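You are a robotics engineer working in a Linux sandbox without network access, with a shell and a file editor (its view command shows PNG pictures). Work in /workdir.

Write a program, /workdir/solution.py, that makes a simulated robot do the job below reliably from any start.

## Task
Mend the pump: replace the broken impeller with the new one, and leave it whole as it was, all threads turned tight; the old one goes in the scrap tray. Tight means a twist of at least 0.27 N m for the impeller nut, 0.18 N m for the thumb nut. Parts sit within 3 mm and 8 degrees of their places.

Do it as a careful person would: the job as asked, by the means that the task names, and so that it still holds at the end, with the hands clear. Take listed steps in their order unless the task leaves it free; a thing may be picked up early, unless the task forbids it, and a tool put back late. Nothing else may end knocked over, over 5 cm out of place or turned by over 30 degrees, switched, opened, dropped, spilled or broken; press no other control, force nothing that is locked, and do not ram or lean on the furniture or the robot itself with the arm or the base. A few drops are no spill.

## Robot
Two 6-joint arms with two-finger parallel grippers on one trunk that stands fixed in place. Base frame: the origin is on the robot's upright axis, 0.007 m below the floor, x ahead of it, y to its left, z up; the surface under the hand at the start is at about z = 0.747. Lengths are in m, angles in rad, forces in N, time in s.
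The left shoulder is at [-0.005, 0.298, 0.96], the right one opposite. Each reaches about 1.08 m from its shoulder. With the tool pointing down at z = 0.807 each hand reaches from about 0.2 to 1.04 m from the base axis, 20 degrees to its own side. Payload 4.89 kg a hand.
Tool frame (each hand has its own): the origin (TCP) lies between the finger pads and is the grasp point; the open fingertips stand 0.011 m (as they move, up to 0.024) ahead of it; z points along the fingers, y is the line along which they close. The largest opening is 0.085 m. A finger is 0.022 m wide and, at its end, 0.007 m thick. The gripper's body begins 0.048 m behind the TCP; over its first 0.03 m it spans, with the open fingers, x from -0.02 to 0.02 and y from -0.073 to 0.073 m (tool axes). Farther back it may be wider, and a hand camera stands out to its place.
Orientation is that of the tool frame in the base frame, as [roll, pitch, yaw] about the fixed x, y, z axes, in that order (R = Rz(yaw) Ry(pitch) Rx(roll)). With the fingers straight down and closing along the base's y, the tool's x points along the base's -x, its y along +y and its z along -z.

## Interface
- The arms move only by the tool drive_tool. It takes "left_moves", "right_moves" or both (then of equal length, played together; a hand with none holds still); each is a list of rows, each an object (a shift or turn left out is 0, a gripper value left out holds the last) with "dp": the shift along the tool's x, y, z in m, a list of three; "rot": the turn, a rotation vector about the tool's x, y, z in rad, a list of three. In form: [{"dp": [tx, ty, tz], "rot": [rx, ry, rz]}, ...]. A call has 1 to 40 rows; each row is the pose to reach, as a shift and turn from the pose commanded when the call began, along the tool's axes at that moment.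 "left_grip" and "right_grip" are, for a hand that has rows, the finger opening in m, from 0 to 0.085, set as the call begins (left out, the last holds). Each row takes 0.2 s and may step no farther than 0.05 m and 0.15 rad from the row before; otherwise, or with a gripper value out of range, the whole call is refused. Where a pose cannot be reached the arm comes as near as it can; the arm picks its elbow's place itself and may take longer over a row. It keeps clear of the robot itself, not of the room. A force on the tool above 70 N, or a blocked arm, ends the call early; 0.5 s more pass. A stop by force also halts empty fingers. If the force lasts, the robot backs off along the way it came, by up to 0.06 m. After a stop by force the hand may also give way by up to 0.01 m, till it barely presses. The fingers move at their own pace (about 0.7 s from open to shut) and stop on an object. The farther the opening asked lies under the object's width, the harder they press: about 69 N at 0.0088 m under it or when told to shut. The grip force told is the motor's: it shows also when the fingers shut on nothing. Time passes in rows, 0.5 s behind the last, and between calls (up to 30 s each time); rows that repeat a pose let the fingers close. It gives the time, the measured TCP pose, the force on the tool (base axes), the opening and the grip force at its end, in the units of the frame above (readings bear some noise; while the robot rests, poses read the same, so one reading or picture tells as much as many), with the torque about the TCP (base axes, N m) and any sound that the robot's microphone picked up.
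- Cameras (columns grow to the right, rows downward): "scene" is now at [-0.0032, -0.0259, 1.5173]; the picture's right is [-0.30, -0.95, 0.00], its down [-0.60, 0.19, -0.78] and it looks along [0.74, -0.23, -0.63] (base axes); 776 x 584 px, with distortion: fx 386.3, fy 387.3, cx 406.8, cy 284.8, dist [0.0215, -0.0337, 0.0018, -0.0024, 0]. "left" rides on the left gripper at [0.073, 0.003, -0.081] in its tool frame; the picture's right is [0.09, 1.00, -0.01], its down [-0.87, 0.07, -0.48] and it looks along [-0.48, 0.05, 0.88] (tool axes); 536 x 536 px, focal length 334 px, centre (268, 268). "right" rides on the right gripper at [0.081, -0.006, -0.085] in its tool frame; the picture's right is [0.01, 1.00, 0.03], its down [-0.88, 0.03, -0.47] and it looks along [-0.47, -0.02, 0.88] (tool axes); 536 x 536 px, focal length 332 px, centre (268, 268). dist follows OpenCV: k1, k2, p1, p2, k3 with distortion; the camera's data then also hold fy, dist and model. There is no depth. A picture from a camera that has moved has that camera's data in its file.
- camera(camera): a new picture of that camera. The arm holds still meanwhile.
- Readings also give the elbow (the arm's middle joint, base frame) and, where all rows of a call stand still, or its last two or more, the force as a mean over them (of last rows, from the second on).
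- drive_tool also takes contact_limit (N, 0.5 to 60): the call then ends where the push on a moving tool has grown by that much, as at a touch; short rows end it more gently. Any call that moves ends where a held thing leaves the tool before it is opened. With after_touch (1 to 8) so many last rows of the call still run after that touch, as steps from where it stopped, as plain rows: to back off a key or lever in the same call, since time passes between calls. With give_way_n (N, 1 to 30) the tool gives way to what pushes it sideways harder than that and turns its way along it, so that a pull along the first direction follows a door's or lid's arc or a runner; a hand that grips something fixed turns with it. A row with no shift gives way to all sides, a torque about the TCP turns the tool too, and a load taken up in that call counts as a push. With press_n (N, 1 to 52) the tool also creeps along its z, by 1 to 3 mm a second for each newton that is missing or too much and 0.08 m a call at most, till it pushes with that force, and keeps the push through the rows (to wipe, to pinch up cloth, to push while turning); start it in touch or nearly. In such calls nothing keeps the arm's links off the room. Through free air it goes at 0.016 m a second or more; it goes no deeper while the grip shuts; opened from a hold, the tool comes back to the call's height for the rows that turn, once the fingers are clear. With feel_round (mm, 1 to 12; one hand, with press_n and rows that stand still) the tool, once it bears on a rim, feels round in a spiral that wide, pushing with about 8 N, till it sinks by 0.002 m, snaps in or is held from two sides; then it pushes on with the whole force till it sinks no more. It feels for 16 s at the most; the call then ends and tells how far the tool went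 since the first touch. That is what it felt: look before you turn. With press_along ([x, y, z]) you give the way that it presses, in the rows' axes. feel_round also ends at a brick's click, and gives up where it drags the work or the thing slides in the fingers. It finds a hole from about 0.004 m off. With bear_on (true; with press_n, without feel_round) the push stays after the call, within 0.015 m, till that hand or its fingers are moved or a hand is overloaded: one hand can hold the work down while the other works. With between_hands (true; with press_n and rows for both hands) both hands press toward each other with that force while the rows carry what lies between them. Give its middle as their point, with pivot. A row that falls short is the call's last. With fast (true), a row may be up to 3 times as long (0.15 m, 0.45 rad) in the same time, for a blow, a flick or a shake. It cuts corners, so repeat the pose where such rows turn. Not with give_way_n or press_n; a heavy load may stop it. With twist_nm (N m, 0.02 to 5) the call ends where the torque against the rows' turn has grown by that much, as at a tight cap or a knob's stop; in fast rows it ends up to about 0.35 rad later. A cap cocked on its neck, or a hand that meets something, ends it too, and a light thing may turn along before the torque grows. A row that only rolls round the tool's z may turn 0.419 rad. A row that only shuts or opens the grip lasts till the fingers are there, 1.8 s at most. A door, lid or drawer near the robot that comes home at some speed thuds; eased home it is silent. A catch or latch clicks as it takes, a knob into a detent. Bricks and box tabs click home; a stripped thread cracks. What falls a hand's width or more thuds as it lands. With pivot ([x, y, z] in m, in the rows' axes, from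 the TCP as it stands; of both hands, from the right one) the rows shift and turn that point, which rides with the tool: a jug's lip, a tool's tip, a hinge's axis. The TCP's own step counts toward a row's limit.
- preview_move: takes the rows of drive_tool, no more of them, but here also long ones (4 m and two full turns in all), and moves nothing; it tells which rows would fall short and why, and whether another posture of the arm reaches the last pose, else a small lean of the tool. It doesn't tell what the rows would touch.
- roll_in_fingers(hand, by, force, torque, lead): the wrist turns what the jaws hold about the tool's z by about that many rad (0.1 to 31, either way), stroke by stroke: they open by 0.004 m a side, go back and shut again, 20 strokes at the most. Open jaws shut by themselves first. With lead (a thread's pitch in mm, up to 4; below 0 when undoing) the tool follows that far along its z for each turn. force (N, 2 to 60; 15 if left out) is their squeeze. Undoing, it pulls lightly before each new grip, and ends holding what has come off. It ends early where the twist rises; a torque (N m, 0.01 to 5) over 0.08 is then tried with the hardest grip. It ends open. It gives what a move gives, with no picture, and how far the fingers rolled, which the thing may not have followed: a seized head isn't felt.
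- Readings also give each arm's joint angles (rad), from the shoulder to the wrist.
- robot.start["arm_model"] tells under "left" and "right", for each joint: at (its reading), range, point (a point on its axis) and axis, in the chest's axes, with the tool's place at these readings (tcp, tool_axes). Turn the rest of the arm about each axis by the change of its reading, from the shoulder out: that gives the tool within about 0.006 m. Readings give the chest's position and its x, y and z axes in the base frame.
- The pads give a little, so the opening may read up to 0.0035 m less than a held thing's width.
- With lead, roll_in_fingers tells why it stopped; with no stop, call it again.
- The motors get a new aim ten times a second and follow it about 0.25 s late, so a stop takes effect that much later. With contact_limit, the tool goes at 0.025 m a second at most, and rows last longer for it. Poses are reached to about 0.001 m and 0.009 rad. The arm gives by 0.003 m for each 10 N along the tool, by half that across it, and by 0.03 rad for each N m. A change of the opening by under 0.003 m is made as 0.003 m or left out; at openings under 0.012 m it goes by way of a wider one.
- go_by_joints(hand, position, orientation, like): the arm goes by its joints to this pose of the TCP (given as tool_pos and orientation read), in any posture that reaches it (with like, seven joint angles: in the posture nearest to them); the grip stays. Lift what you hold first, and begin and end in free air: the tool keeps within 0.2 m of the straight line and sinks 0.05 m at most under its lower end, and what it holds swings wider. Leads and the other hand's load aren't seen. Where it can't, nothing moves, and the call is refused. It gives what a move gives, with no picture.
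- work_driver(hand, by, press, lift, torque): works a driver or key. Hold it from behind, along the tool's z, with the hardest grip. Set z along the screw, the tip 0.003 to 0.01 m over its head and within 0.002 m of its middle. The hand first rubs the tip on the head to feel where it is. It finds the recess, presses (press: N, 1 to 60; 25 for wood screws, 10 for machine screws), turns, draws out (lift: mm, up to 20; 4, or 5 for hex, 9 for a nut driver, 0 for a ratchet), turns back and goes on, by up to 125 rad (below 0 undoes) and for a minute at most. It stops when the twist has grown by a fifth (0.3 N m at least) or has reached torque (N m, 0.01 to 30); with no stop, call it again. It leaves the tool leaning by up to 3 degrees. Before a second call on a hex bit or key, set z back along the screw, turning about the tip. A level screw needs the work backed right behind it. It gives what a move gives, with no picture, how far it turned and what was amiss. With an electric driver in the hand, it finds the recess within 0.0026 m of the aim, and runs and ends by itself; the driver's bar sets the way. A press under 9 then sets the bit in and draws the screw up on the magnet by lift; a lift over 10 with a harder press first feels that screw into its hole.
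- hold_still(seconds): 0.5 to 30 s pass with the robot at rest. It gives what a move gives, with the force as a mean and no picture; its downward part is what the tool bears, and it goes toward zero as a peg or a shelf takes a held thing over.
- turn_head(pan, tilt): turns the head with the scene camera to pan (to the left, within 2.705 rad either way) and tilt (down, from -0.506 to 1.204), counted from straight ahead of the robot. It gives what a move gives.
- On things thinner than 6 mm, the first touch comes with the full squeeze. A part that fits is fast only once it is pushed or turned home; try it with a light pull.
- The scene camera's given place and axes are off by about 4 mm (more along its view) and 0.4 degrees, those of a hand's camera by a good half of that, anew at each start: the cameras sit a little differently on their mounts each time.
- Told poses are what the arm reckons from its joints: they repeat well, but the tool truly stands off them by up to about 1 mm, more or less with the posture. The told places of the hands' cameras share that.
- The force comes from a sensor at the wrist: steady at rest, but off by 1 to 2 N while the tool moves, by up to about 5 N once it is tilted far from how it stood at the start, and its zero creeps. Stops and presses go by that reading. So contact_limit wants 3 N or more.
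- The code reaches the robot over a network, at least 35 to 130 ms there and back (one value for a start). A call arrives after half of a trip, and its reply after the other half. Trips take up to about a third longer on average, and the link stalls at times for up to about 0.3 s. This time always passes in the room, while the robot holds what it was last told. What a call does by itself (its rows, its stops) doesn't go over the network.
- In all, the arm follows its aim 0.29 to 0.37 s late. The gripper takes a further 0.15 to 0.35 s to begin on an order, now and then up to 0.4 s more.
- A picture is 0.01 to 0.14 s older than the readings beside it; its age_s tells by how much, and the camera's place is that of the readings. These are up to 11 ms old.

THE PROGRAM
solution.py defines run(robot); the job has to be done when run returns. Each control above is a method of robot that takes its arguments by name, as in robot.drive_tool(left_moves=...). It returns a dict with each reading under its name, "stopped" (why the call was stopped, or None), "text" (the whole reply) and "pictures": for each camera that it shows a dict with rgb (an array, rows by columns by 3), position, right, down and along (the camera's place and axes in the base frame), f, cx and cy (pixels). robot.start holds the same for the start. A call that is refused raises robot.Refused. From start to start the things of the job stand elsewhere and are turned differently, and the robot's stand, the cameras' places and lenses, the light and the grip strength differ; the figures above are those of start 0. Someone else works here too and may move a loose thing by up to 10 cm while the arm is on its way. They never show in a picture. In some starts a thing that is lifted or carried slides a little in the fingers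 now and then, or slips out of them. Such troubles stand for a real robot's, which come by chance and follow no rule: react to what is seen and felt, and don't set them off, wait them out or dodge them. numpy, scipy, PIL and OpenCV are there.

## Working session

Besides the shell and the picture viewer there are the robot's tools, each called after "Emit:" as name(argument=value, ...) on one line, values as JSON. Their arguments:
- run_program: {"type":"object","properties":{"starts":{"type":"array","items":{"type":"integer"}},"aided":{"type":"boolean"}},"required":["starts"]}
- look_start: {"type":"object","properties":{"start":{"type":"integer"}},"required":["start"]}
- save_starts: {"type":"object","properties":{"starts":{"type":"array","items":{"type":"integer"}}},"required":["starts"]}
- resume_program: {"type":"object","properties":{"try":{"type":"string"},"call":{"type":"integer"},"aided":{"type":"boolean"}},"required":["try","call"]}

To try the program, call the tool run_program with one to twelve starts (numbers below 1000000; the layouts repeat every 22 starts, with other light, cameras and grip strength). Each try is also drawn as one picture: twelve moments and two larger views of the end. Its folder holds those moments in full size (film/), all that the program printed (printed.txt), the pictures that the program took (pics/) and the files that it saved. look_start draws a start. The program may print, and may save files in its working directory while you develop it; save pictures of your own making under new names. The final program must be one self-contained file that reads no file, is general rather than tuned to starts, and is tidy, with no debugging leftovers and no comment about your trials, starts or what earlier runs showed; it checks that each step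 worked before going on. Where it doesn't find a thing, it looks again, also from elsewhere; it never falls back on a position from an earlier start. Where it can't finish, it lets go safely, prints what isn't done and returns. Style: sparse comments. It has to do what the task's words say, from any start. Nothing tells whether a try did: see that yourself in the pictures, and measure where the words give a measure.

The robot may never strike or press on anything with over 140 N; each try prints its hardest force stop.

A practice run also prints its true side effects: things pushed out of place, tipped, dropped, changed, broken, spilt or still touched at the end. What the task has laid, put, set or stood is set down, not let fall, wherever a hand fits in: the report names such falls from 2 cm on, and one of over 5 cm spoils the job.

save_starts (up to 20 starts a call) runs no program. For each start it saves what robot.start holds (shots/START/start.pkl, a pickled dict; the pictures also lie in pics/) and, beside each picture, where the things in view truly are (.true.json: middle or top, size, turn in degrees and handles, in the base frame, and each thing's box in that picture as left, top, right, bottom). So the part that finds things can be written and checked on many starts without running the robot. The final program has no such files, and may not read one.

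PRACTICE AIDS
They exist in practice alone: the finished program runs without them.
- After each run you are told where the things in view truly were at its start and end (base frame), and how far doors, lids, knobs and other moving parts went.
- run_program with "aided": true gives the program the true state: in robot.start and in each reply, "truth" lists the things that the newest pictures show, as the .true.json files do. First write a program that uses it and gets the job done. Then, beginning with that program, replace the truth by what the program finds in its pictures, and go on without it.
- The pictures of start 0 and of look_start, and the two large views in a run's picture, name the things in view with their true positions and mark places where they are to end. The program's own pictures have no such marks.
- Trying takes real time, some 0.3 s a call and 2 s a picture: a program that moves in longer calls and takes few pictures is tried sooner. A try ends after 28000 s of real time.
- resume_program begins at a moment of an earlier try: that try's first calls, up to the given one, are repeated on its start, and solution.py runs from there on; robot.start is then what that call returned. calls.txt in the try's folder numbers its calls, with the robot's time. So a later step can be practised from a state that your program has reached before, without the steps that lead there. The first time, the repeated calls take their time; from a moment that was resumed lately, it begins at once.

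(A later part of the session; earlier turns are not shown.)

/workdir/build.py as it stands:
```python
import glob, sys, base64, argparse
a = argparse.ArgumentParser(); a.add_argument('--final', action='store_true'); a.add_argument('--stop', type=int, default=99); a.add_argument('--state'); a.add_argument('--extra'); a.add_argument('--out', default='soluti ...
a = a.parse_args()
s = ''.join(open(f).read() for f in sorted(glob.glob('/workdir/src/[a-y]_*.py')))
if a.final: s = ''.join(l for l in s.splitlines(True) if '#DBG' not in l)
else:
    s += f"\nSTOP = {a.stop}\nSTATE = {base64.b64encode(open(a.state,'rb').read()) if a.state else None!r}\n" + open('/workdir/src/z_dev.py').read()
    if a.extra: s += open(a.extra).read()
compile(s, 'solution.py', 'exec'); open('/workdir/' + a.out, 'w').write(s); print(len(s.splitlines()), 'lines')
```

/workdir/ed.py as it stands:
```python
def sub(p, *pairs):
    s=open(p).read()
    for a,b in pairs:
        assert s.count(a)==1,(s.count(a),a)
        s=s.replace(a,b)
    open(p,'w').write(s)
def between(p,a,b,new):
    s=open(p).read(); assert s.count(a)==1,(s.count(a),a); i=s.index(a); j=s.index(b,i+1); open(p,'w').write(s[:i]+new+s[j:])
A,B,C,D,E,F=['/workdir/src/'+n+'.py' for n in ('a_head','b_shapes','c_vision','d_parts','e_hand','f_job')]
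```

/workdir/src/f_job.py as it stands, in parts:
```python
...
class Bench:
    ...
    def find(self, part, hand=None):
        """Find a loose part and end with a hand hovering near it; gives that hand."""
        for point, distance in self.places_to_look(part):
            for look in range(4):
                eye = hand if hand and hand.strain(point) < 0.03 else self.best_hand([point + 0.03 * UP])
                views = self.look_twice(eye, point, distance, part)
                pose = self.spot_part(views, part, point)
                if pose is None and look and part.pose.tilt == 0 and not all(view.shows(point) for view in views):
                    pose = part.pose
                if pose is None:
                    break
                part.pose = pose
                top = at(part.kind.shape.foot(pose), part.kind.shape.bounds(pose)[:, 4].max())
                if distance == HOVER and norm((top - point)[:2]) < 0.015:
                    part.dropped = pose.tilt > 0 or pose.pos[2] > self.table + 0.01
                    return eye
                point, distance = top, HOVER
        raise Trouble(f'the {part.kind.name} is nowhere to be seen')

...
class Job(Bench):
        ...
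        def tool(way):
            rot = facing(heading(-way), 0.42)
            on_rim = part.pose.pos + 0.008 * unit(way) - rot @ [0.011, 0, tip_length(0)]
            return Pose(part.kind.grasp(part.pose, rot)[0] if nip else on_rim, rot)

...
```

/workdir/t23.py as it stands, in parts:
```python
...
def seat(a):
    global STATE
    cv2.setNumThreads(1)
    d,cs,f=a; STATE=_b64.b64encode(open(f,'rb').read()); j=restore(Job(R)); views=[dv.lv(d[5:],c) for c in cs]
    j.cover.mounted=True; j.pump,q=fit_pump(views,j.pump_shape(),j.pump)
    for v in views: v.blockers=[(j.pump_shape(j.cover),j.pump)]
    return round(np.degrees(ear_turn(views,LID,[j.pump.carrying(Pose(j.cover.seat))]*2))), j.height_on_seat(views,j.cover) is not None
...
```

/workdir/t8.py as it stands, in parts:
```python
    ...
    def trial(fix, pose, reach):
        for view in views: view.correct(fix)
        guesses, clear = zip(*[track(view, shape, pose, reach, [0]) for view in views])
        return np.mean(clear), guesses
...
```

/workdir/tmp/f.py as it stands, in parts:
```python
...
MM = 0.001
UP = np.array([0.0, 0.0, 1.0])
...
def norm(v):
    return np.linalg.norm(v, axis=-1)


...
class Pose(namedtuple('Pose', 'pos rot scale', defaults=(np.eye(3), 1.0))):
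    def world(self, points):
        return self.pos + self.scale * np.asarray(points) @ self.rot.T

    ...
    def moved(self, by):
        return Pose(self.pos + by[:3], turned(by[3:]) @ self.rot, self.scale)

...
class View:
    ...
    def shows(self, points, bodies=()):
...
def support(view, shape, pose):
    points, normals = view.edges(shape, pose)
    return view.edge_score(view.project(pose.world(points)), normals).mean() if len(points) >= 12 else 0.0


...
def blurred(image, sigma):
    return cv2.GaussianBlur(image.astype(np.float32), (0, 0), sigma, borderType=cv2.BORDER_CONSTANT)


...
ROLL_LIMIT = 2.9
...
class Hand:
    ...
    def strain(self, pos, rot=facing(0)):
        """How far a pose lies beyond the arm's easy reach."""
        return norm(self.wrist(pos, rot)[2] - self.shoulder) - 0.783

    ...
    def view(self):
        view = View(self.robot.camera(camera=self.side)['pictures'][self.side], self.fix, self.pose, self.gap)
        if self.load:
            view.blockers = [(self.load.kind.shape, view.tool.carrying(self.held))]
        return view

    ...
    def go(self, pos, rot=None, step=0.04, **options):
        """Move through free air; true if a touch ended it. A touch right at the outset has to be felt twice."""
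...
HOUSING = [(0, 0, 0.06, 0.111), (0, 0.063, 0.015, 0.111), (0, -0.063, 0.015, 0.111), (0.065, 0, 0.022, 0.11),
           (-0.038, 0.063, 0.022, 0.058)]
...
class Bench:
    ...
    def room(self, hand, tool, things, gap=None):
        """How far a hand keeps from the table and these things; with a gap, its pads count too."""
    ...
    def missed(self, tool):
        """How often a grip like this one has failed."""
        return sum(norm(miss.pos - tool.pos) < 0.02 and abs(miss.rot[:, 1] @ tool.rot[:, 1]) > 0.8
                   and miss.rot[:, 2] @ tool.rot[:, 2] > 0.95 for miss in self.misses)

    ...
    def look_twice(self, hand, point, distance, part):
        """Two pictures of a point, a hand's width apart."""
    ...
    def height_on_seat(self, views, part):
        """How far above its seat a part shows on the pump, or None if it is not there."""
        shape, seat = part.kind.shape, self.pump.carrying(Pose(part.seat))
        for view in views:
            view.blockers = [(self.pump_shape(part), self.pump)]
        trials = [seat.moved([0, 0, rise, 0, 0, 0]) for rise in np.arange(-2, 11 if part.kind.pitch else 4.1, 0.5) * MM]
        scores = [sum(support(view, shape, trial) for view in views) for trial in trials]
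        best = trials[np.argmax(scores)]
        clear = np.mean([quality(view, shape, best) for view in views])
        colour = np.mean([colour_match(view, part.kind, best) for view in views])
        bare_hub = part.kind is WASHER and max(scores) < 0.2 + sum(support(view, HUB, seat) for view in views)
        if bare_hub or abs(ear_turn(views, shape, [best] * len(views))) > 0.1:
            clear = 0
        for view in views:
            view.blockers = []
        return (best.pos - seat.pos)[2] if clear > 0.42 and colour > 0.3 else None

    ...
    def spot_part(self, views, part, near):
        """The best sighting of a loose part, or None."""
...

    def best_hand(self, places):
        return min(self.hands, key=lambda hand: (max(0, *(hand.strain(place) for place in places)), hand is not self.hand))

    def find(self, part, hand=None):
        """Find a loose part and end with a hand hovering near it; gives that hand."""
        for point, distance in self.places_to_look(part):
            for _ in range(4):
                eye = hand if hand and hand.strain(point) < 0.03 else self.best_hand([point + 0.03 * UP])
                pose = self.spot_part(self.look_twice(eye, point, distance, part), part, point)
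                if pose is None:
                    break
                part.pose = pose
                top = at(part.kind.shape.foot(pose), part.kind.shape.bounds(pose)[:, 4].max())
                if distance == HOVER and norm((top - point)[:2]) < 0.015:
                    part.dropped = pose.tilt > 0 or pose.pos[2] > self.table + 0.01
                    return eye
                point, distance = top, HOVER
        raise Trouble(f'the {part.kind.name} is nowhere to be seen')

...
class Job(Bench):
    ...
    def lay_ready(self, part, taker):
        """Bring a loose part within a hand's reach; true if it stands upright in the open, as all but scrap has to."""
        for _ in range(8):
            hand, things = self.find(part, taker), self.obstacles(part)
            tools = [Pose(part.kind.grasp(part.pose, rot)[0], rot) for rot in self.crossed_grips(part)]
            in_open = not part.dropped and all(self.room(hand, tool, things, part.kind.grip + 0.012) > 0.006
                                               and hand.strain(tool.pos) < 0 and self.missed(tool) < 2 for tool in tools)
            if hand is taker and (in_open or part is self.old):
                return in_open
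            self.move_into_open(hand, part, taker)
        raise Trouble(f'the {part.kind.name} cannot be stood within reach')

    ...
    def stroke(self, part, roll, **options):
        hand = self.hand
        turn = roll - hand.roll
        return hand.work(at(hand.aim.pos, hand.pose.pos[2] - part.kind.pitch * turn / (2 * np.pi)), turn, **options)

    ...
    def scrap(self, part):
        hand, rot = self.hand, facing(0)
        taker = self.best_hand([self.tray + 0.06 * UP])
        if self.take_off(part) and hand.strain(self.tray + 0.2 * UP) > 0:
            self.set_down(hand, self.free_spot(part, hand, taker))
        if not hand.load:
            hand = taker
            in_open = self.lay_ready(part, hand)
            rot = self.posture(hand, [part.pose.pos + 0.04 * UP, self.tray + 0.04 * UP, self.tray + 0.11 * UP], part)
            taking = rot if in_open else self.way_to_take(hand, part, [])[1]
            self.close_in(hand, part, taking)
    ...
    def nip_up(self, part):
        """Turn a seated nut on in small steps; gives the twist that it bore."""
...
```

```bash
cd /workdir && python3 - <<'E'
from ed import *
sub(F,("""                views = self.look_twice(eye, point, distance, part)
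                pose = self.spot_part(views, part, point)
                if pose is None and look and part.pose.tilt == 0 and not all(view.shows(point) for view in views):
                    pose = part.pose
                if pose is None:
                    break
                part.pose = pose
""","""                pose = self.spot_part(self.look_twice(eye, point, distance, part), part, point)
                behind_pump = look and part.pose.tilt == 0 and norm(point - self.pump.pos - [0.07, 0, 0]) < 0.1
                if pose is None and not behind_pump:
                    break
                pose = part.pose = pose or part.pose
"""))
E
python3 build.py --final --out tmp/f.py && python3 chk.py tmp/f.py | grep -v 'unused local'; awk 'length>120{print FILENAME":"FNR": "length}' src/[a-f]_*.py | wc -l; for f in src/[a-f]_*.py; do awk -v f=$f 'length>120 && !/#DBG/{print f":"FNR": "$0}' $f; done; cat src/a_head.py src/b_shapes.py; sed -n '/^def camera_pose/,$p' src/c_vision.py; sed -n '1,/^class View/p' src/c_vision.py
```

```text
1567 lines
unused globals {'run', 'side'}
unused methods/attrs set()
unknown self attrs {'depth', '_replace', 'pitch', 'name', 'shape', 'blob', 'scale', 'colour'}
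11
src/d_parts.py:13:         width, height = (self.grip, self.shape.top - self.depth / 2) if pose.tilt < 1.8 else (2 * radius, (foot + top) / 2)
src/d_parts.py:65:         around = blurred(self.bare, 2 * size + 0.01 / self.step) / (blurred(self.seen, 2 * size + 0.01 / self.step) + 0.01)
src/f_job.py:58:         things = [[*self.pump.world([x, y, 0])[:2], r, self.table, self.pump.world(h * UP)[2]] for x, y, r, h in HOUSING]
src/f_job.py:160:                     + 30 * np.maximum(0.025 - rim[near], 0) + 30 * np.maximum(taker.strain(cells + 0.22 * UP) + 0.02, 0))
src/f_job.py:298:         return min(self.hands, key=lambda hand: (max(0, *(hand.strain(place) for place in places)), hand is not self.hand))
src/f_job.py:589:                                                and hand.strain(tool.pos) < 0 and self.missed(tool) < 2 for tool in tools)
src/f_job.py:689:         if hand.go(hand.aim.pos + (self.pump.world(part.peg)[2] + 0.006 - pose.pos[2]) * UP, step=0.004, contact_limit=10):
src/f_job.py:798:                 if self.stroke(part, ROLL_LIMIT, pace=0.18, twist_nm=0.13) and self.nip_up(part) > 1.2 * part.kind.torque:
"""Replace the impeller of a sump pump: strip it, swap the impeller, rebuild it and tighten it."""
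from collections import namedtuple
from contextlib import contextmanager
from itertools import combinations, product

import cv2
import numpy as np
from scipy.optimize import least_squares
from scipy.spatial.transform import Rotation

MM = 0.001
UP = np.array([0.0, 0.0, 1.0])


class Trouble(Exception):
    """A step cannot be finished."""


def spin(yaw):
    c, s = np.cos(yaw), np.sin(yaw)
    return np.array([[c, -s, 0.0], [s, c, 0.0], [0.0, 0.0, 1.0]])


def turned(vector):
    return Rotation.from_rotvec(vector).as_matrix()


def rotvec(rot):
    return Rotation.from_matrix(rot).as_rotvec()


def facing(yaw, lean=0.0):
    """The tool pointing down with its camera at the back, the fingertips swung forward by lean."""
    return spin(yaw) @ turned([0, -lean, 0]) @ np.diag([-1.0, 1.0, -1.0])


def wrap(angle, period=2 * np.pi):
    return (angle + period / 2) % period - period / 2


def norm(v):
    return np.linalg.norm(v, axis=-1)


def unit(v):
    return v / np.maximum(norm(v), 1e-12)[..., None]


def at(xy, z):
    return np.array([xy[0], xy[1], z], float)


def heading(v):
    return float(np.arctan2(v[1], v[0]))


def grid(reach, step):
    line = np.arange(-round(reach / step), round(reach / step) + 1) * step
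    x, y = np.meshgrid(line, line)
    return np.stack([x, y, 0 * x], -1)


class Pose(namedtuple('Pose', 'pos rot scale', defaults=(np.eye(3), 1.0))):
    def world(self, points):
        return self.pos + self.scale * np.asarray(points) @ self.rot.T

    def local(self, points):
        return (points - self.pos) @ self.rot / self.scale

    def moved(self, by):
        return Pose(self.pos + by[:3], turned(by[3:]) @ self.rot, self.scale)

    def turned(self, yaw):
        return self._replace(rot=self.rot @ spin(yaw))

    def carrying(self, inner):
        return Pose(self.world(inner.pos), self.rot @ inner.rot, self.scale * inner.scale)

    def relative(self, other):
        return Pose(self.local(other.pos), self.rot.T @ other.rot, other.scale / self.scale)

    @property
    def yaw(self):
        return heading(np.cross(self.rot[:, 1], UP))

    @property
    def tilt(self):
        return float(np.arctan2(norm(self.rot[:2, 2]), self.rot[2, 2]))


FREEDOMS = np.diag([MM, MM, MM, 0.02, 0.02, 0.02])
HALF_TURN = np.radians(np.arange(-90, 90, 1.5))


class Shape:
    """Upright cylinders (y, radius, foot, top), circular edges (y, radius, height) and straight edges, in mm."""

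    def __init__(self, cylinders, circles=(), lines=()):
        self.cylinders = np.array(cylinders, float).reshape(-1, 4) * MM
        self.circles = np.array(circles, float).reshape(-1, 3) * MM
        self.lines = np.array(lines, float).reshape(-1, 2, 3) * MM
        self.top = self.cylinders[:, 3].max()
        self.middle = self.top / 2 * UP
        self.widest = self.cylinders[self.cylinders[:, 1].argmax()]
        self.radius = (np.abs(self.cylinders[:, 0]) + self.cylinders[:, 1]).max()

    def plus(self, other, seat):
        _, y, z = seat
        return Shape(np.r_[self.cylinders, other.cylinders + [y, 0, z, z]] / MM,
                     np.r_[self.circles, other.circles + [y, 0, z]] / MM, self.lines / MM)

    def bounds(self, pose):
        """Upright cylinders (x, y, radius, foot, top) round the shape in a pose."""
        y, r, foot, top = self.cylinders.T
        middles, half = pose.world(np.c_[0 * y, y, (foot + top) / 2]), (top - foot) / 2
        rise = pose.scale * (half * abs(np.cos(pose.tilt)) + r * np.sin(pose.tilt))
        return np.c_[middles[:, :2], pose.scale * np.hypot(r, half * np.sin(pose.tilt)),
                     middles[:, 2] - rise, middles[:, 2] + rise]

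    def foot(self, pose):
        """The point under the shape's middle at the height where it rests."""
        return at(pose.world(self.middle), self.bounds(pose)[:, 3].min())

    def contains(self, point, margin):
        y, r, foot, top = self.cylinders.T
        return (np.max([np.hypot(point[0], point[1] - y) - r, foot - point[2], point[2] - top], 0) < margin).any()

    def outline(self, eye):
        points, tangents = [], []
        for y, r, z in np.r_[self.circles, self.cylinders[:, [0, 1, 2]], self.cylinders[:, [0, 1, 3]]]:
            radial = ring(int(np.clip(r / MM * 4, 20, 90)))
            points.append([0, y, z] + r * radial)
            tangents.append(np.cross(UP, radial))
        for y, r, foot, top in self.cylinders:
            away = np.array([eye[0], eye[1] - y, 0.0])
            heights = np.arange(foot + 1.5 * MM, top - MM, 1.5 * MM)[:, None]
            if norm(away) > 1.2 * r:
                for side in (-1, 1):
                    points.append([0, y, 0] + r * spin(side * np.arccos(r / norm(away))) @ unit(away) + heights * UP)
                    tangents.append(0 * heights + UP)
        for start, end in self.lines:
            points.append(np.linspace(start, end, 12))
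            tangents.append(np.tile(unit(end - start), (12, 1)))
        return np.vstack(points), np.vstack(tangents)

    def hides(self, points, eye):
        ray = eye - points + 1e-12
        a = (ray[..., :2] ** 2).sum(-1)
        hidden = np.zeros(points.shape[:-1], bool)
        for y, r, foot, top in self.cylinders:
            off = points[..., :2] - [0, y]
            b = (off * ray[..., :2]).sum(-1) / a
            root = np.sqrt(np.maximum(b * b - ((off ** 2).sum(-1) - (r - 0.05 * MM) ** 2) / a, 0))
            low, high = (foot - points[..., 2]) / ray[..., 2], (top - points[..., 2]) / ray[..., 2]
            enter = np.maximum(np.maximum(-b - root, np.minimum(low, high)), 0)
            hidden |= np.minimum(np.minimum(root - b, np.maximum(low, high)), 1) > enter + 1e-4
        return hidden


def ring(count):
    angles = np.arange(count) * 2 * np.pi / count
    return np.stack([np.cos(angles), np.sin(angles), 0 * angles], -1)


def camera_pose(picture):
    u, _, vt = np.linalg.svd(np.array([picture['right'], picture['down'], picture['along']], float).T)
    return Pose(np.array(picture['position'], float), u @ vt)


def tip_length(gap):
    return float(np.interp(gap, [0, 0.01, 0.02, 0.026, 0.04, 0.06, 0.085],
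                           [0.024, 0.0244, 0.0243, 0.0239, 0.0226, 0.0191, 0.0113]))


def finger_boxes(gap):
    tip, half = tip_length(gap), gap / 2
    boxes = [([-0.04, -0.075, -0.07], [0.022, 0.075, -0.046])]
    for wide, inner, outer, end in ((0.0125, -0.001, 0.009, 0.001), (0.0125, 0.0, 0.016, -0.008),
                                    (0.021, -0.002, 0.04, -0.034)):
        boxes.append(([-wide, half + inner, -0.05], [wide, half + outer, tip + end]))
        boxes.append(([-wide, -half - outer, -0.05], [wide, -half - inner, tip + end]))
    return np.array(boxes)


def match(view, shape, pose, reach):
    points, normals = view.edges(shape, pose)
    if len(points) < 12:
        return np.zeros((0, 3)), np.zeros((0, 2)), np.zeros((0, 2)), np.zeros(0)
    pixels = view.project(pose.world(points))
    offset, weight = view.nearest_edges(pixels, normals, reach)
    return points, normals, pixels + offset[:, None] * normals, weight


def misfit(view, pose, matched):
    points, normals, found, _ = matched
    return ((view.project(pose.world(points)) - found) * normals).sum(1)


def quality(view, shape, pose):
    """The share of a shape's visible outline that the picture bears out."""
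    matched = match(view, shape, pose, 3)
    return float((matched[3] * (np.abs(misfit(view, pose, matched)) < 1.2)).sum() / max(len(matched[3]), 25))


def support(view, shape, pose):
    points, normals = view.edges(shape, pose)
    return view.edge_score(view.project(pose.world(points)), normals).mean() if len(points) >= 12 else 0.0


def refine(view, shape, pose, free, reaches=(4, 3, 2.5, 2)):
    """Fit a pose to the picture's edges; each row of free is a shift and turn that may change."""
    for reach in reaches:
        matched = match(view, shape, pose, reach)
        if matched[3].sum() < 8:
            break
        pose = pose.moved(least_squares(
            lambda x: np.r_[matched[3] * misfit(view, pose.moved(x @ free), matched), 0.1 * x],
            np.zeros(len(free)), loss='cauchy', f_scale=0.2 * reach, max_nfev=12).x @ free)
    return pose


def supports(view, shape, pose, shifts, count):
    """The support for a pose under each of many shifts, from about so many points of the outline."""
    points, normals = view.edges(shape, pose)
    if len(points) < 12:
        return np.zeros(len(shifts))
    some = np.s_[::1 + len(points) // count]
    return view.edge_score(view.project(pose.world(points[some]) + shifts[:, None]), normals[some]).mean(1)


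def search(view, shape, pose, reach, yaws=(0.0,)):
    """The level shift and turn of a pose that puts most of the outline on edges."""
    pixel = norm(pose.pos + UP * shape.top - view.pos) / view.focal[0]
    shifts = grid(reach, max(1.5 * pixel, reach / 60)).reshape(-1, 3)
    scores = np.array([supports(view, shape, pose.turned(yaw), shifts, 160) for yaw in yaws])
    turn, shift = np.unravel_index(scores.argmax(), scores.shape)
    return pose.moved([*shifts[shift], 0, 0, yaws[turn]]) if scores.any() else pose


def track(view, shape, pose, reach=5 * MM, yaws=None):
    """Find an upright shape near a pose; with yaws, its turn too."""
    pose = search(view, shape, pose, reach, (0.0,) if yaws is None else yaws)
    pose = refine(view, shape, pose, FREEDOMS[[0, 1] if yaws is None else [0, 1, 5]])
    return pose, quality(view, shape, pose)


def fit_jointly(views, shape, guesses, model, count):
    """Fit one pose to several pictures; model(x) gives the pose and further residuals."""
    x = np.zeros(count)
    for reach in (3, 3, 2.5, 2):
        matches = [match(view, shape, guess, reach) for view, guess in zip(views, guesses)]

        def residuals(x):
            pose, priors = model(x)
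            return np.concatenate([m[3] * misfit(view, pose, m) for view, m in zip(views, matches)] + [priors])

        x = least_squares(residuals, x, loss='soft_l1', f_scale=0.15 * reach, max_nfev=25).x
        guesses = [model(x)[0]] * len(views)
    return x


def fit_pose(views, shape, guesses, free):
    first = guesses[0]
    pose = first.moved(fit_jointly(views, shape, guesses, lambda x: (first.moved(x @ free), 0.1 * x), len(free)) @ free)
    return pose, np.mean([quality(view, shape, pose) for view in views])


def ear_turn(views, shape, poses):
    """The turn of these poses round their own axes that fits the ears of the pump or its cover best."""
    def score(turn):
        scores = []
        for view, pose in zip(views, poses):
            pose = pose.turned(turn)
            points, normals = view.edges(shape, pose)
            outer = norm(points[:, :2]) > 0.058
            scores += list(view.edge_score(view.project(pose.world(points[outer])), normals[outer]))
        return sum(scores) / max(len(scores), 40)

    return max(HALF_TURN, key=score) if shape.radius > 0.058 else 0.0


def tumbled(views, shape, upright, middle):
    """Fits of a shape that may have tipped any way from an upright pose, near a point."""
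    reach = 0.002 + 0.3 * shape.widest[1]
    across = grid(reach, reach / 5).reshape(-1, 1, 3) @ views[0].rot.T
    shifts = (across + np.linspace(-0.008, 0.008, 5)[:, None] * unit(middle - views[0].pos)).reshape(-1, 3)
    trials = []
    for tilt in np.radians(np.arange(0, 181, 15)):
        for axis in ring(int(22 * np.sin(tilt)) + 1):
            pose = upright.moved([0, 0, 0, *tilt * axis])
            pose = pose.moved([*middle - pose.world(shape.middle), 0, 0, 0])
            scores = sum(supports(view, shape, pose, shifts, 80) for view in views)
            trials.append((scores.max(), pose.moved([*shifts[scores.argmax()], 0, 0, 0])))
    chosen = []
    for _, pose in sorted(trials, key=lambda trial: -trial[0]):
        if len(chosen) < 6 and all(pose.rot[:, 2] @ other.rot[:, 2] < 0.85 for other in chosen):
            chosen.append(pose)
    for pose in chosen:
        pose, _ = fit = fit_pose(views, shape, [search(view, shape, pose, 1.5 * MM) for view in views], FREEDOMS)
        turn = ear_turn(views, shape, [pose] * len(views))
        yield fit_pose(views, shape, [pose.turned(turn)] * len(views), FREEDOMS) if turn else fit


class View:
    """A picture with its camera; a hand's picture also knows where the fingers are."""

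    def __init__(self, picture, fix=np.zeros(6), tool=None, gap=0.085):
        self.rgb = cv2.GaussianBlur(picture['rgb'].astype(np.float32), (0, 0), 0.7)
        self.told = camera_pose(picture)
        self.focal = np.array([picture['f'], picture.get('fy', picture['f'])])
        self.centre = np.array([picture['cx'], picture['cy']]) - 0.5
        self.dist = np.array(picture.get('dist', np.zeros(5)), float)
        self.tool, self.gap = tool, gap
        self.blockers = []
        self.correct(fix)
        light = cv2.GaussianBlur(self.rgb.mean(2), (0, 0), 2)[..., None] + 20
        self.slope = [cv2.Sobel(self.rgb, cv2.CV_32F, *d) / (8 * light) for d in ((1, 0), (0, 1))]
        r, g, b = np.moveaxis(np.log(self.rgb + 6), -1, 0)
        rough = cv2.GaussianBlur(np.hypot(norm(self.slope[0]), norm(self.slope[1])), (0, 0), 2.5 if tool else 1)
        self.tones = np.dstack([(r + g + b) / 3, r - g, g - b, rough])
        self.tones -= self.table_tone()

    def correct(self, fix):
        self.pos = self.told.pos + self.told.rot @ fix[:3]
        self.rot = self.told.rot @ turned(fix[3:])

    def table_tone(self):
        h, w = self.rgb.shape[:2]
        part = np.s_[:int(0.6 * h)] if self.tool else np.s_[int(0.45 * h):int(0.65 * h), w // 3:2 * w // 3]
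        tones = self.tones[part].reshape(-1, 4)
        tones = tones[tones[:, 3] <= np.median(tones[:, 3])]
        return np.median(tones[tones[:, 0] >= np.median(tones[:, 0])], axis=0)

    def project(self, points):
        q = (points - self.pos) @ self.rot
        xy = q[..., :2] / np.maximum(q[..., 2:], 1e-3)
        if self.dist.any():
            k1, k2, p1, p2, k3 = self.dist
            x, y = xy[..., 0], xy[..., 1]
            r2 = np.minimum(x * x + y * y, 2.0)
            k = 1 + r2 * (k1 + r2 * (k2 + r2 * k3))
            xy = np.stack([x * k + 2 * p1 * x * y + p2 * (r2 + 2 * x * x),
                           y * k + 2 * p2 * x * y + p1 * (r2 + 2 * y * y)], -1)
        return xy * self.focal + self.centre

    def on_plane(self, pixels, z):
        xy = (np.reshape(pixels, (-1, 1, 2)) - self.centre) / self.focal
        xy = cv2.undistortPoints(xy, np.eye(3), self.dist)[:, 0]
        rays = np.c_[xy, np.ones(len(xy))] @ self.rot.T
        return self.pos + rays * (z - self.pos[2]) / np.minimum(rays[:, 2:], -1e-3)

    def sample(self, image, pixels):
        flat = pixels.reshape(-1, 2).astype(np.float32)
        rows = np.resize(flat, (len(flat) // 1024 + 1, 1024, 2))
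        values = cv2.remap(image, rows, None, cv2.INTER_LINEAR, borderMode=cv2.BORDER_CONSTANT)
        return values.reshape(len(rows) * 1024, -1)[:len(flat)].reshape(pixels.shape[:-1] + image.shape[2:])

    def shows(self, points, bodies=()):
        pixels = self.project(points)
        seen = ((pixels > 4) & (pixels < np.array(self.rgb.shape[1::-1]) - 5)).all(-1)
        for shape, pose in list(bodies) + self.blockers:
            seen &= ~shape.hides(pose.local(points), pose.local(self.pos))
        if self.tool:
            eye, local = self.tool.local(self.pos), self.tool.local(points)
            for low, high in finger_boxes(self.gap):
                a, b = (low - local) / (eye - local + 1e-12), (high - local) / (eye - local + 1e-12)
                seen &= np.maximum(np.minimum(a, b).max(-1), 0) > np.minimum(np.maximum(a, b).min(-1), 1)
        return seen

    def edges(self, shape, pose):
        """The visible edge points of a shape, in its own frame, with their normals in the picture."""
        points, tangents = shape.outline(pose.local(self.pos))
        seen = self.shows(pose.world(points), [(shape, pose)])
        points, tangents = points[seen], tangents[seen]
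        along = self.project(pose.world(points + 1e-4 * tangents)) - self.project(pose.world(points))
        return points, unit(along[:, ::-1] * [1, -1])

    def edge_score(self, pixels, normals):
        gx, gy = (self.sample(g, pixels) for g in self.slope)
        across = norm(gx * normals[..., :1] + gy * normals[..., 1:])
        along = norm(gx * normals[..., 1:] - gy * normals[..., :1])
        return np.maximum(across - along, 0) / (across + 0.06)

    def nearest_edges(self, pixels, normals, reach):
        """How far along each normal the picture's edge lies, and how clear it is."""
        steps = np.arange(-reach - 1, reach + 1.01, 0.5)
        line = pixels[:, None] + steps[:, None] * normals[:, None]
        side = (normals[:, ::-1] * [1, -1])[:, None]
        colours = sum(self.sample(self.rgb, line + k * side) for k in (-1, 0, 1)) / 3
        slope = norm(colours[:, 2:] - colours[:, :-2]) / (colours.mean((1, 2))[:, None] + 20)
        before, mid, after = slope[:, :-2], slope[:, 1:-1], slope[:, 2:]
        steps = steps[2:-2]
        merit = ((mid >= before) & (mid > after)) * mid / (mid + 0.1)
        best = np.arange(len(mid)), (merit * np.exp(-(steps / reach) ** 2)).argmax(1)
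        offset = steps[best[1]] + 0.25 * ((after - before) / np.maximum(2 * mid - before - after, 1e-6))[best]
        return np.clip(offset, -reach, reach), np.clip((merit[best] - 0.17) / 0.25, 0, 1)

    def tint(self, points):
        """Brightness, redness, yellowness and roughness at these places, against the table's."""
        return self.sample(self.tones, self.project(points))


def camera_pose(picture):
    u, _, vt = np.linalg.svd(np.array([picture['right'], picture['down'], picture['along']], float).T)
    return Pose(np.array(picture['position'], float), u @ vt)


def tip_length(gap):
    return float(np.interp(gap, [0, 0.01, 0.02, 0.026, 0.04, 0.06, 0.085],
                           [0.024, 0.0244, 0.0243, 0.0239, 0.0226, 0.0191, 0.0113]))


def finger_boxes(gap):
    tip, half = tip_length(gap), gap / 2
    boxes = [([-0.04, -0.075, -0.07], [0.022, 0.075, -0.046])]
    for wide, inner, outer, end in ((0.0125, -0.001, 0.009, 0.001), (0.0125, 0.0, 0.016, -0.008),
                                    (0.021, -0.002, 0.04, -0.034)):
        boxes.append(([-wide, half + inner, -0.05], [wide, half + outer, tip + end]))
        boxes.append(([-wide, -half - outer, -0.05], [wide, -half - inner, tip + end]))
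    return np.array(boxes)


def match(view, shape, pose, reach):
    points, normals = view.edges(shape, pose)
    if len(points) < 12:
        return np.zeros((0, 3)), np.zeros((0, 2)), np.zeros((0, 2)), np.zeros(0)
    pixels = view.project(pose.world(points))
    offset, weight = view.nearest_edges(pixels, normals, reach)
    return points, normals, pixels + offset[:, None] * normals, weight


def misfit(view, pose, matched):
    points, normals, found, _ = matched
    return ((view.project(pose.world(points)) - found) * normals).sum(1)


def quality(view, shape, pose):
    """The share of a shape's visible outline that the picture bears out."""
    matched = match(view, shape, pose, 3)
    return float((matched[3] * (np.abs(misfit(view, pose, matched)) < 1.2)).sum() / max(len(matched[3]), 25))


def support(view, shape, pose):
    points, normals = view.edges(shape, pose)
    return view.edge_score(view.project(pose.world(points)), normals).mean() if len(points) >= 12 else 0.0


def refine(view, shape, pose, free, reaches=(4, 3, 2.5, 2)):
    """Fit a pose to the picture's edges; each row of free is a shift and turn that may change."""
    for reach in reaches:
        matched = match(view, shape, pose, reach)
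        if matched[3].sum() < 8:
            break
        pose = pose.moved(least_squares(
            lambda x: np.r_[matched[3] * misfit(view, pose.moved(x @ free), matched), 0.1 * x],
            np.zeros(len(free)), loss='cauchy', f_scale=0.2 * reach, max_nfev=12).x @ free)
    return pose


def supports(view, shape, pose, shifts, count):
    """The support for a pose under each of many shifts, from about so many points of the outline."""
    points, normals = view.edges(shape, pose)
    if len(points) < 12:
        return np.zeros(len(shifts))
    some = np.s_[::1 + len(points) // count]
    return view.edge_score(view.project(pose.world(points[some]) + shifts[:, None]), normals[some]).mean(1)


def search(view, shape, pose, reach, yaws=(0.0,)):
    """The level shift and turn of a pose that puts most of the outline on edges."""
    pixel = norm(pose.pos + UP * shape.top - view.pos) / view.focal[0]
    shifts = grid(reach, max(1.5 * pixel, reach / 60)).reshape(-1, 3)
    scores = np.array([supports(view, shape, pose.turned(yaw), shifts, 160) for yaw in yaws])
    turn, shift = np.unravel_index(scores.argmax(), scores.shape)
    return pose.moved([*shifts[shift], 0, 0, yaws[turn]]) if scores.any() else pose


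def track(view, shape, pose, reach=5 * MM, yaws=None):
    """Find an upright shape near a pose; with yaws, its turn too."""
    pose = search(view, shape, pose, reach, (0.0,) if yaws is None else yaws)
    pose = refine(view, shape, pose, FREEDOMS[[0, 1] if yaws is None else [0, 1, 5]])
    return pose, quality(view, shape, pose)


def fit_jointly(views, shape, guesses, model, count):
    """Fit one pose to several pictures; model(x) gives the pose and further residuals."""
    x = np.zeros(count)
    for reach in (3, 3, 2.5, 2):
        matches = [match(view, shape, guess, reach) for view, guess in zip(views, guesses)]

        def residuals(x):
            pose, priors = model(x)
            return np.concatenate([m[3] * misfit(view, pose, m) for view, m in zip(views, matches)] + [priors])

        x = least_squares(residuals, x, loss='soft_l1', f_scale=0.15 * reach, max_nfev=25).x
        guesses = [model(x)[0]] * len(views)
    return x


def fit_pose(views, shape, guesses, free):
    first = guesses[0]
    pose = first.moved(fit_jointly(views, shape, guesses, lambda x: (first.moved(x @ free), 0.1 * x), len(free)) @ free)
    return pose, np.mean([quality(view, shape, pose) for view in views])


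def ear_turn(views, shape, poses):
    """The turn of these poses round their own axes that fits the ears of the pump or its cover best."""
    def score(turn):
        scores = []
        for view, pose in zip(views, poses):
            pose = pose.turned(turn)
            points, normals = view.edges(shape, pose)
            outer = norm(points[:, :2]) > 0.058
            scores += list(view.edge_score(view.project(pose.world(points[outer])), normals[outer]))
        return sum(scores) / max(len(scores), 40)

    return max(HALF_TURN, key=score) if shape.radius > 0.058 else 0.0


def tumbled(views, shape, upright, middle):
    """Fits of a shape that may have tipped any way from an upright pose, near a point."""
    reach = 0.002 + 0.3 * shape.widest[1]
    across = grid(reach, reach / 5).reshape(-1, 1, 3) @ views[0].rot.T
    shifts = (across + np.linspace(-0.008, 0.008, 5)[:, None] * unit(middle - views[0].pos)).reshape(-1, 3)
    trials = []
    for tilt in np.radians(np.arange(0, 181, 15)):
        for axis in ring(int(22 * np.sin(tilt)) + 1):
            pose = upright.moved([0, 0, 0, *tilt * axis])
            pose = pose.moved([*middle - pose.world(shape.middle), 0, 0, 0])
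            scores = sum(supports(view, shape, pose, shifts, 80) for view in views)
            trials.append((scores.max(), pose.moved([*shifts[scores.argmax()], 0, 0, 0])))
    chosen = []
    for _, pose in sorted(trials, key=lambda trial: -trial[0]):
        if len(chosen) < 6 and all(pose.rot[:, 2] @ other.rot[:, 2] < 0.85 for other in chosen):
            chosen.append(pose)
    for pose in chosen:
        pose, _ = fit = fit_pose(views, shape, [search(view, shape, pose, 1.5 * MM) for view in views], FREEDOMS)
        turn = ear_turn(views, shape, [pose] * len(views))
        yield fit_pose(views, shape, [pose.turned(turn)] * len(views), FREEDOMS) if turn else fit
```

```bash
cd /workdir && python3 - <<'E'
from ed import *
sub(D,("""        width, height = (self.grip, self.shape.top - self.depth / 2) if pose.tilt < 1.8 else (2 * radius, (foot + top) / 2)
        ahead, width = rot[:, 2], width * pose.scale
""","""        ahead, upside_down = rot[:, 2], pose.tilt > 1.8
        width = (2 * radius if upside_down else self.grip) * pose.scale
        height = (foot + top) / 2 if upside_down else self.shape.top - self.depth / 2
"""),
("""        around = blurred(self.bare, 2 * size + 0.01 / self.step) / (blurred(self.seen, 2 * size + 0.01 / self.step) + 0.01)
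""","""        wide = 2 * size + 0.01 / self.step
        around = blurred(self.bare, wide) / (blurred(self.seen, wide) + 0.01)
"""))
sub(C,("    trials = []\n","    options = []\n"),("trials.append(","options.append("),("sorted(trials, key=lambda trial: -trial[0])","sorted(options, key=lambda option: -option[0])"))
sub(F,("""        things = [[*self.pump.world([x, y, 0])[:2], r, self.table, self.pump.world(h * UP)[2]] for x, y, r, h in HOUSING]
""","""        things = [[*self.pump.world([x, y, 0])[:2], radius, self.table, self.pump.world(height * UP)[2]]
                  for x, y, radius, height in HOUSING]
"""),
("""                    + 30 * np.maximum(0.025 - rim[near], 0) + 30 * np.maximum(taker""","""                    + 30 * np.maximum(0.025 - rim[near], 0)
                    + 30 * np.maximum(taker"""),
("""        return min(self.hands, key=lambda hand: (max(0, *(hand.strain(place) for place in places)), hand is not self.hand))
""","""        return min(self.hands, key=lambda hand: (max(hand.strain(place), 0), hand is not self.hand))
"""),("def best_hand(self, places)","def best_hand(self, place)"),("self.best_hand([point + 0.03 * UP])","self.best_hand(point + 0.03 * UP)"),("self.best_hand([self.tray + 0.06 * UP])","self.best_hand(self.tray + 0.06 * UP)"),
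("""            in_open = not part.dropped and all(self.room(hand, tool, things, part.kind.grip + 0.012) > 0.006
                                               and hand.strain(tool.pos) < 0 and self.missed(tool) < 2 for tool in tools)
""","""            in_open = all(self.room(hand, tool, things, part.kind.grip + 0.012) > 0.006 and hand.strain(tool.pos) < 0
                          and self.missed(tool) < 2 for tool in tools) and not part.dropped
"""),
("""        if hand.go(hand.aim.pos + (self.pump.world(part.peg)[2] + 0.006 - pose.pos[2]) * UP, step=0.004, contact_limit=10):
""","""        lift = self.pump.world(part.peg)[2] + 0.006 - pose.pos[2]
        if hand.go(hand.aim.pos + lift * UP, step=0.004, contact_limit=10):
"""),
("""                if self.stroke(part, ROLL_LIMIT, pace=0.18, twist_nm=0.13) and self.nip_up(part) > 1.2 * part.kind.torque:
                    return""","""                seated = self.stroke(part, ROLL_LIMIT, pace=0.18, twist_nm=0.13)
                twist = self.nip_up(part) if seated else 0
                if twist > 1.2 * part.kind.torque:
                    print(f'The {part.kind.name} is tight at {twist:.2f} N m.')
                    return"""),
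("""        trials = [seat.moved([0, 0, rise, 0, 0, 0]) for rise in np.arange(-2, 11 if part.kind.pitch else 4.1, 0.5) * MM]
        scores = [sum(support(view, shape, trial) for view in views) for trial in trials]
        best = trials[np.argmax(scores)]""","""        poses = [seat.moved([0, 0, rise, 0, 0, 0]) for rise in np.arange(-2, 11 if part.kind.pitch else 4.1, 0.5) * MM]
        scores = [sum(support(view, shape, pose) for view in views) for pose in poses]
        best = poses[np.argmax(scores)]"""))
E
grep -n "best_hand" src/*.py x8.py | cut -c1-120; python3 build.py --final --out tmp/f.py && python3 chk.py tmp/f.py | grep -v 'unused local'; awk 'length>120' tmp/f.py | wc -l; python3 build.py; rm -rf src_037; cp -r src src_037; du -sh runs; df -h /workdir | tail -1; cat sm.py
```

```text
src/f_job.py:299:    def best_hand(self, place):
src/f_job.py:306:                eye = hand if hand and hand.strain(point) < 0.03 else self.best_hand(point + 0.03 * UP)
src/f_job.py:708:        taker = self.best_hand(self.tray + 0.06 * UP)
1575 lines
unused globals {'run', 'side'}
unused methods/attrs set()
unknown self attrs {'blob', 'depth', '_replace', 'pitch', 'scale', 'colour', 'name', 'shape'}
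0
1658 lines
4.8G	runs
/dev/vda        252G  6.8G   75G   9% /
import sys,re,glob
for pat in sys.argv[1:]:
  for d in sorted(glob.glob('/workdir/runs/'+pat)):
    L=open(d+'/log.txt').read().split('\n'); out=[]; call=0; minq=[1,1,1,1]; held=0
    for l in L:
        m=re.match(r'(\d+) \d+s',l)
        if m: call=int(m[1])
        w=l.split()
        if l.startswith('# sunk'): out.append('%.1f'%float(w[2]))
        elif l.startswith('# seated'): out.append('s%.1f'%float(w[2]))
        elif l.startswith('# twists'): out.append('T'+','.join('%.0f'%(100*x) for x in eval(w[2])[1:]))
        elif l.startswith('# HITCH'): out.append(f'<{call} {" ".join(w[2:])}>')
        elif l.startswith('# ==='): out.append(f'|{w[3]}@{w[-2]}')
        elif l.startswith('# pump'): minq[0]=min(minq[0],float(w[w.index('q')+1]))
        elif l.startswith('# seat '): minq[1]=min(minq[1],float(w[w.index('q')+1])); minq[2]=min(minq[2],float(w[-1]))
        elif l.startswith('# held'): minq[3]=min(minq[3],float(w[-1]))
        elif 'crack' in l or 'thud' in l: out.append(f'({call} {l.strip()[:40]})')
    print(d.split('/')[-1],'minq',minq,' '.join(out))
```

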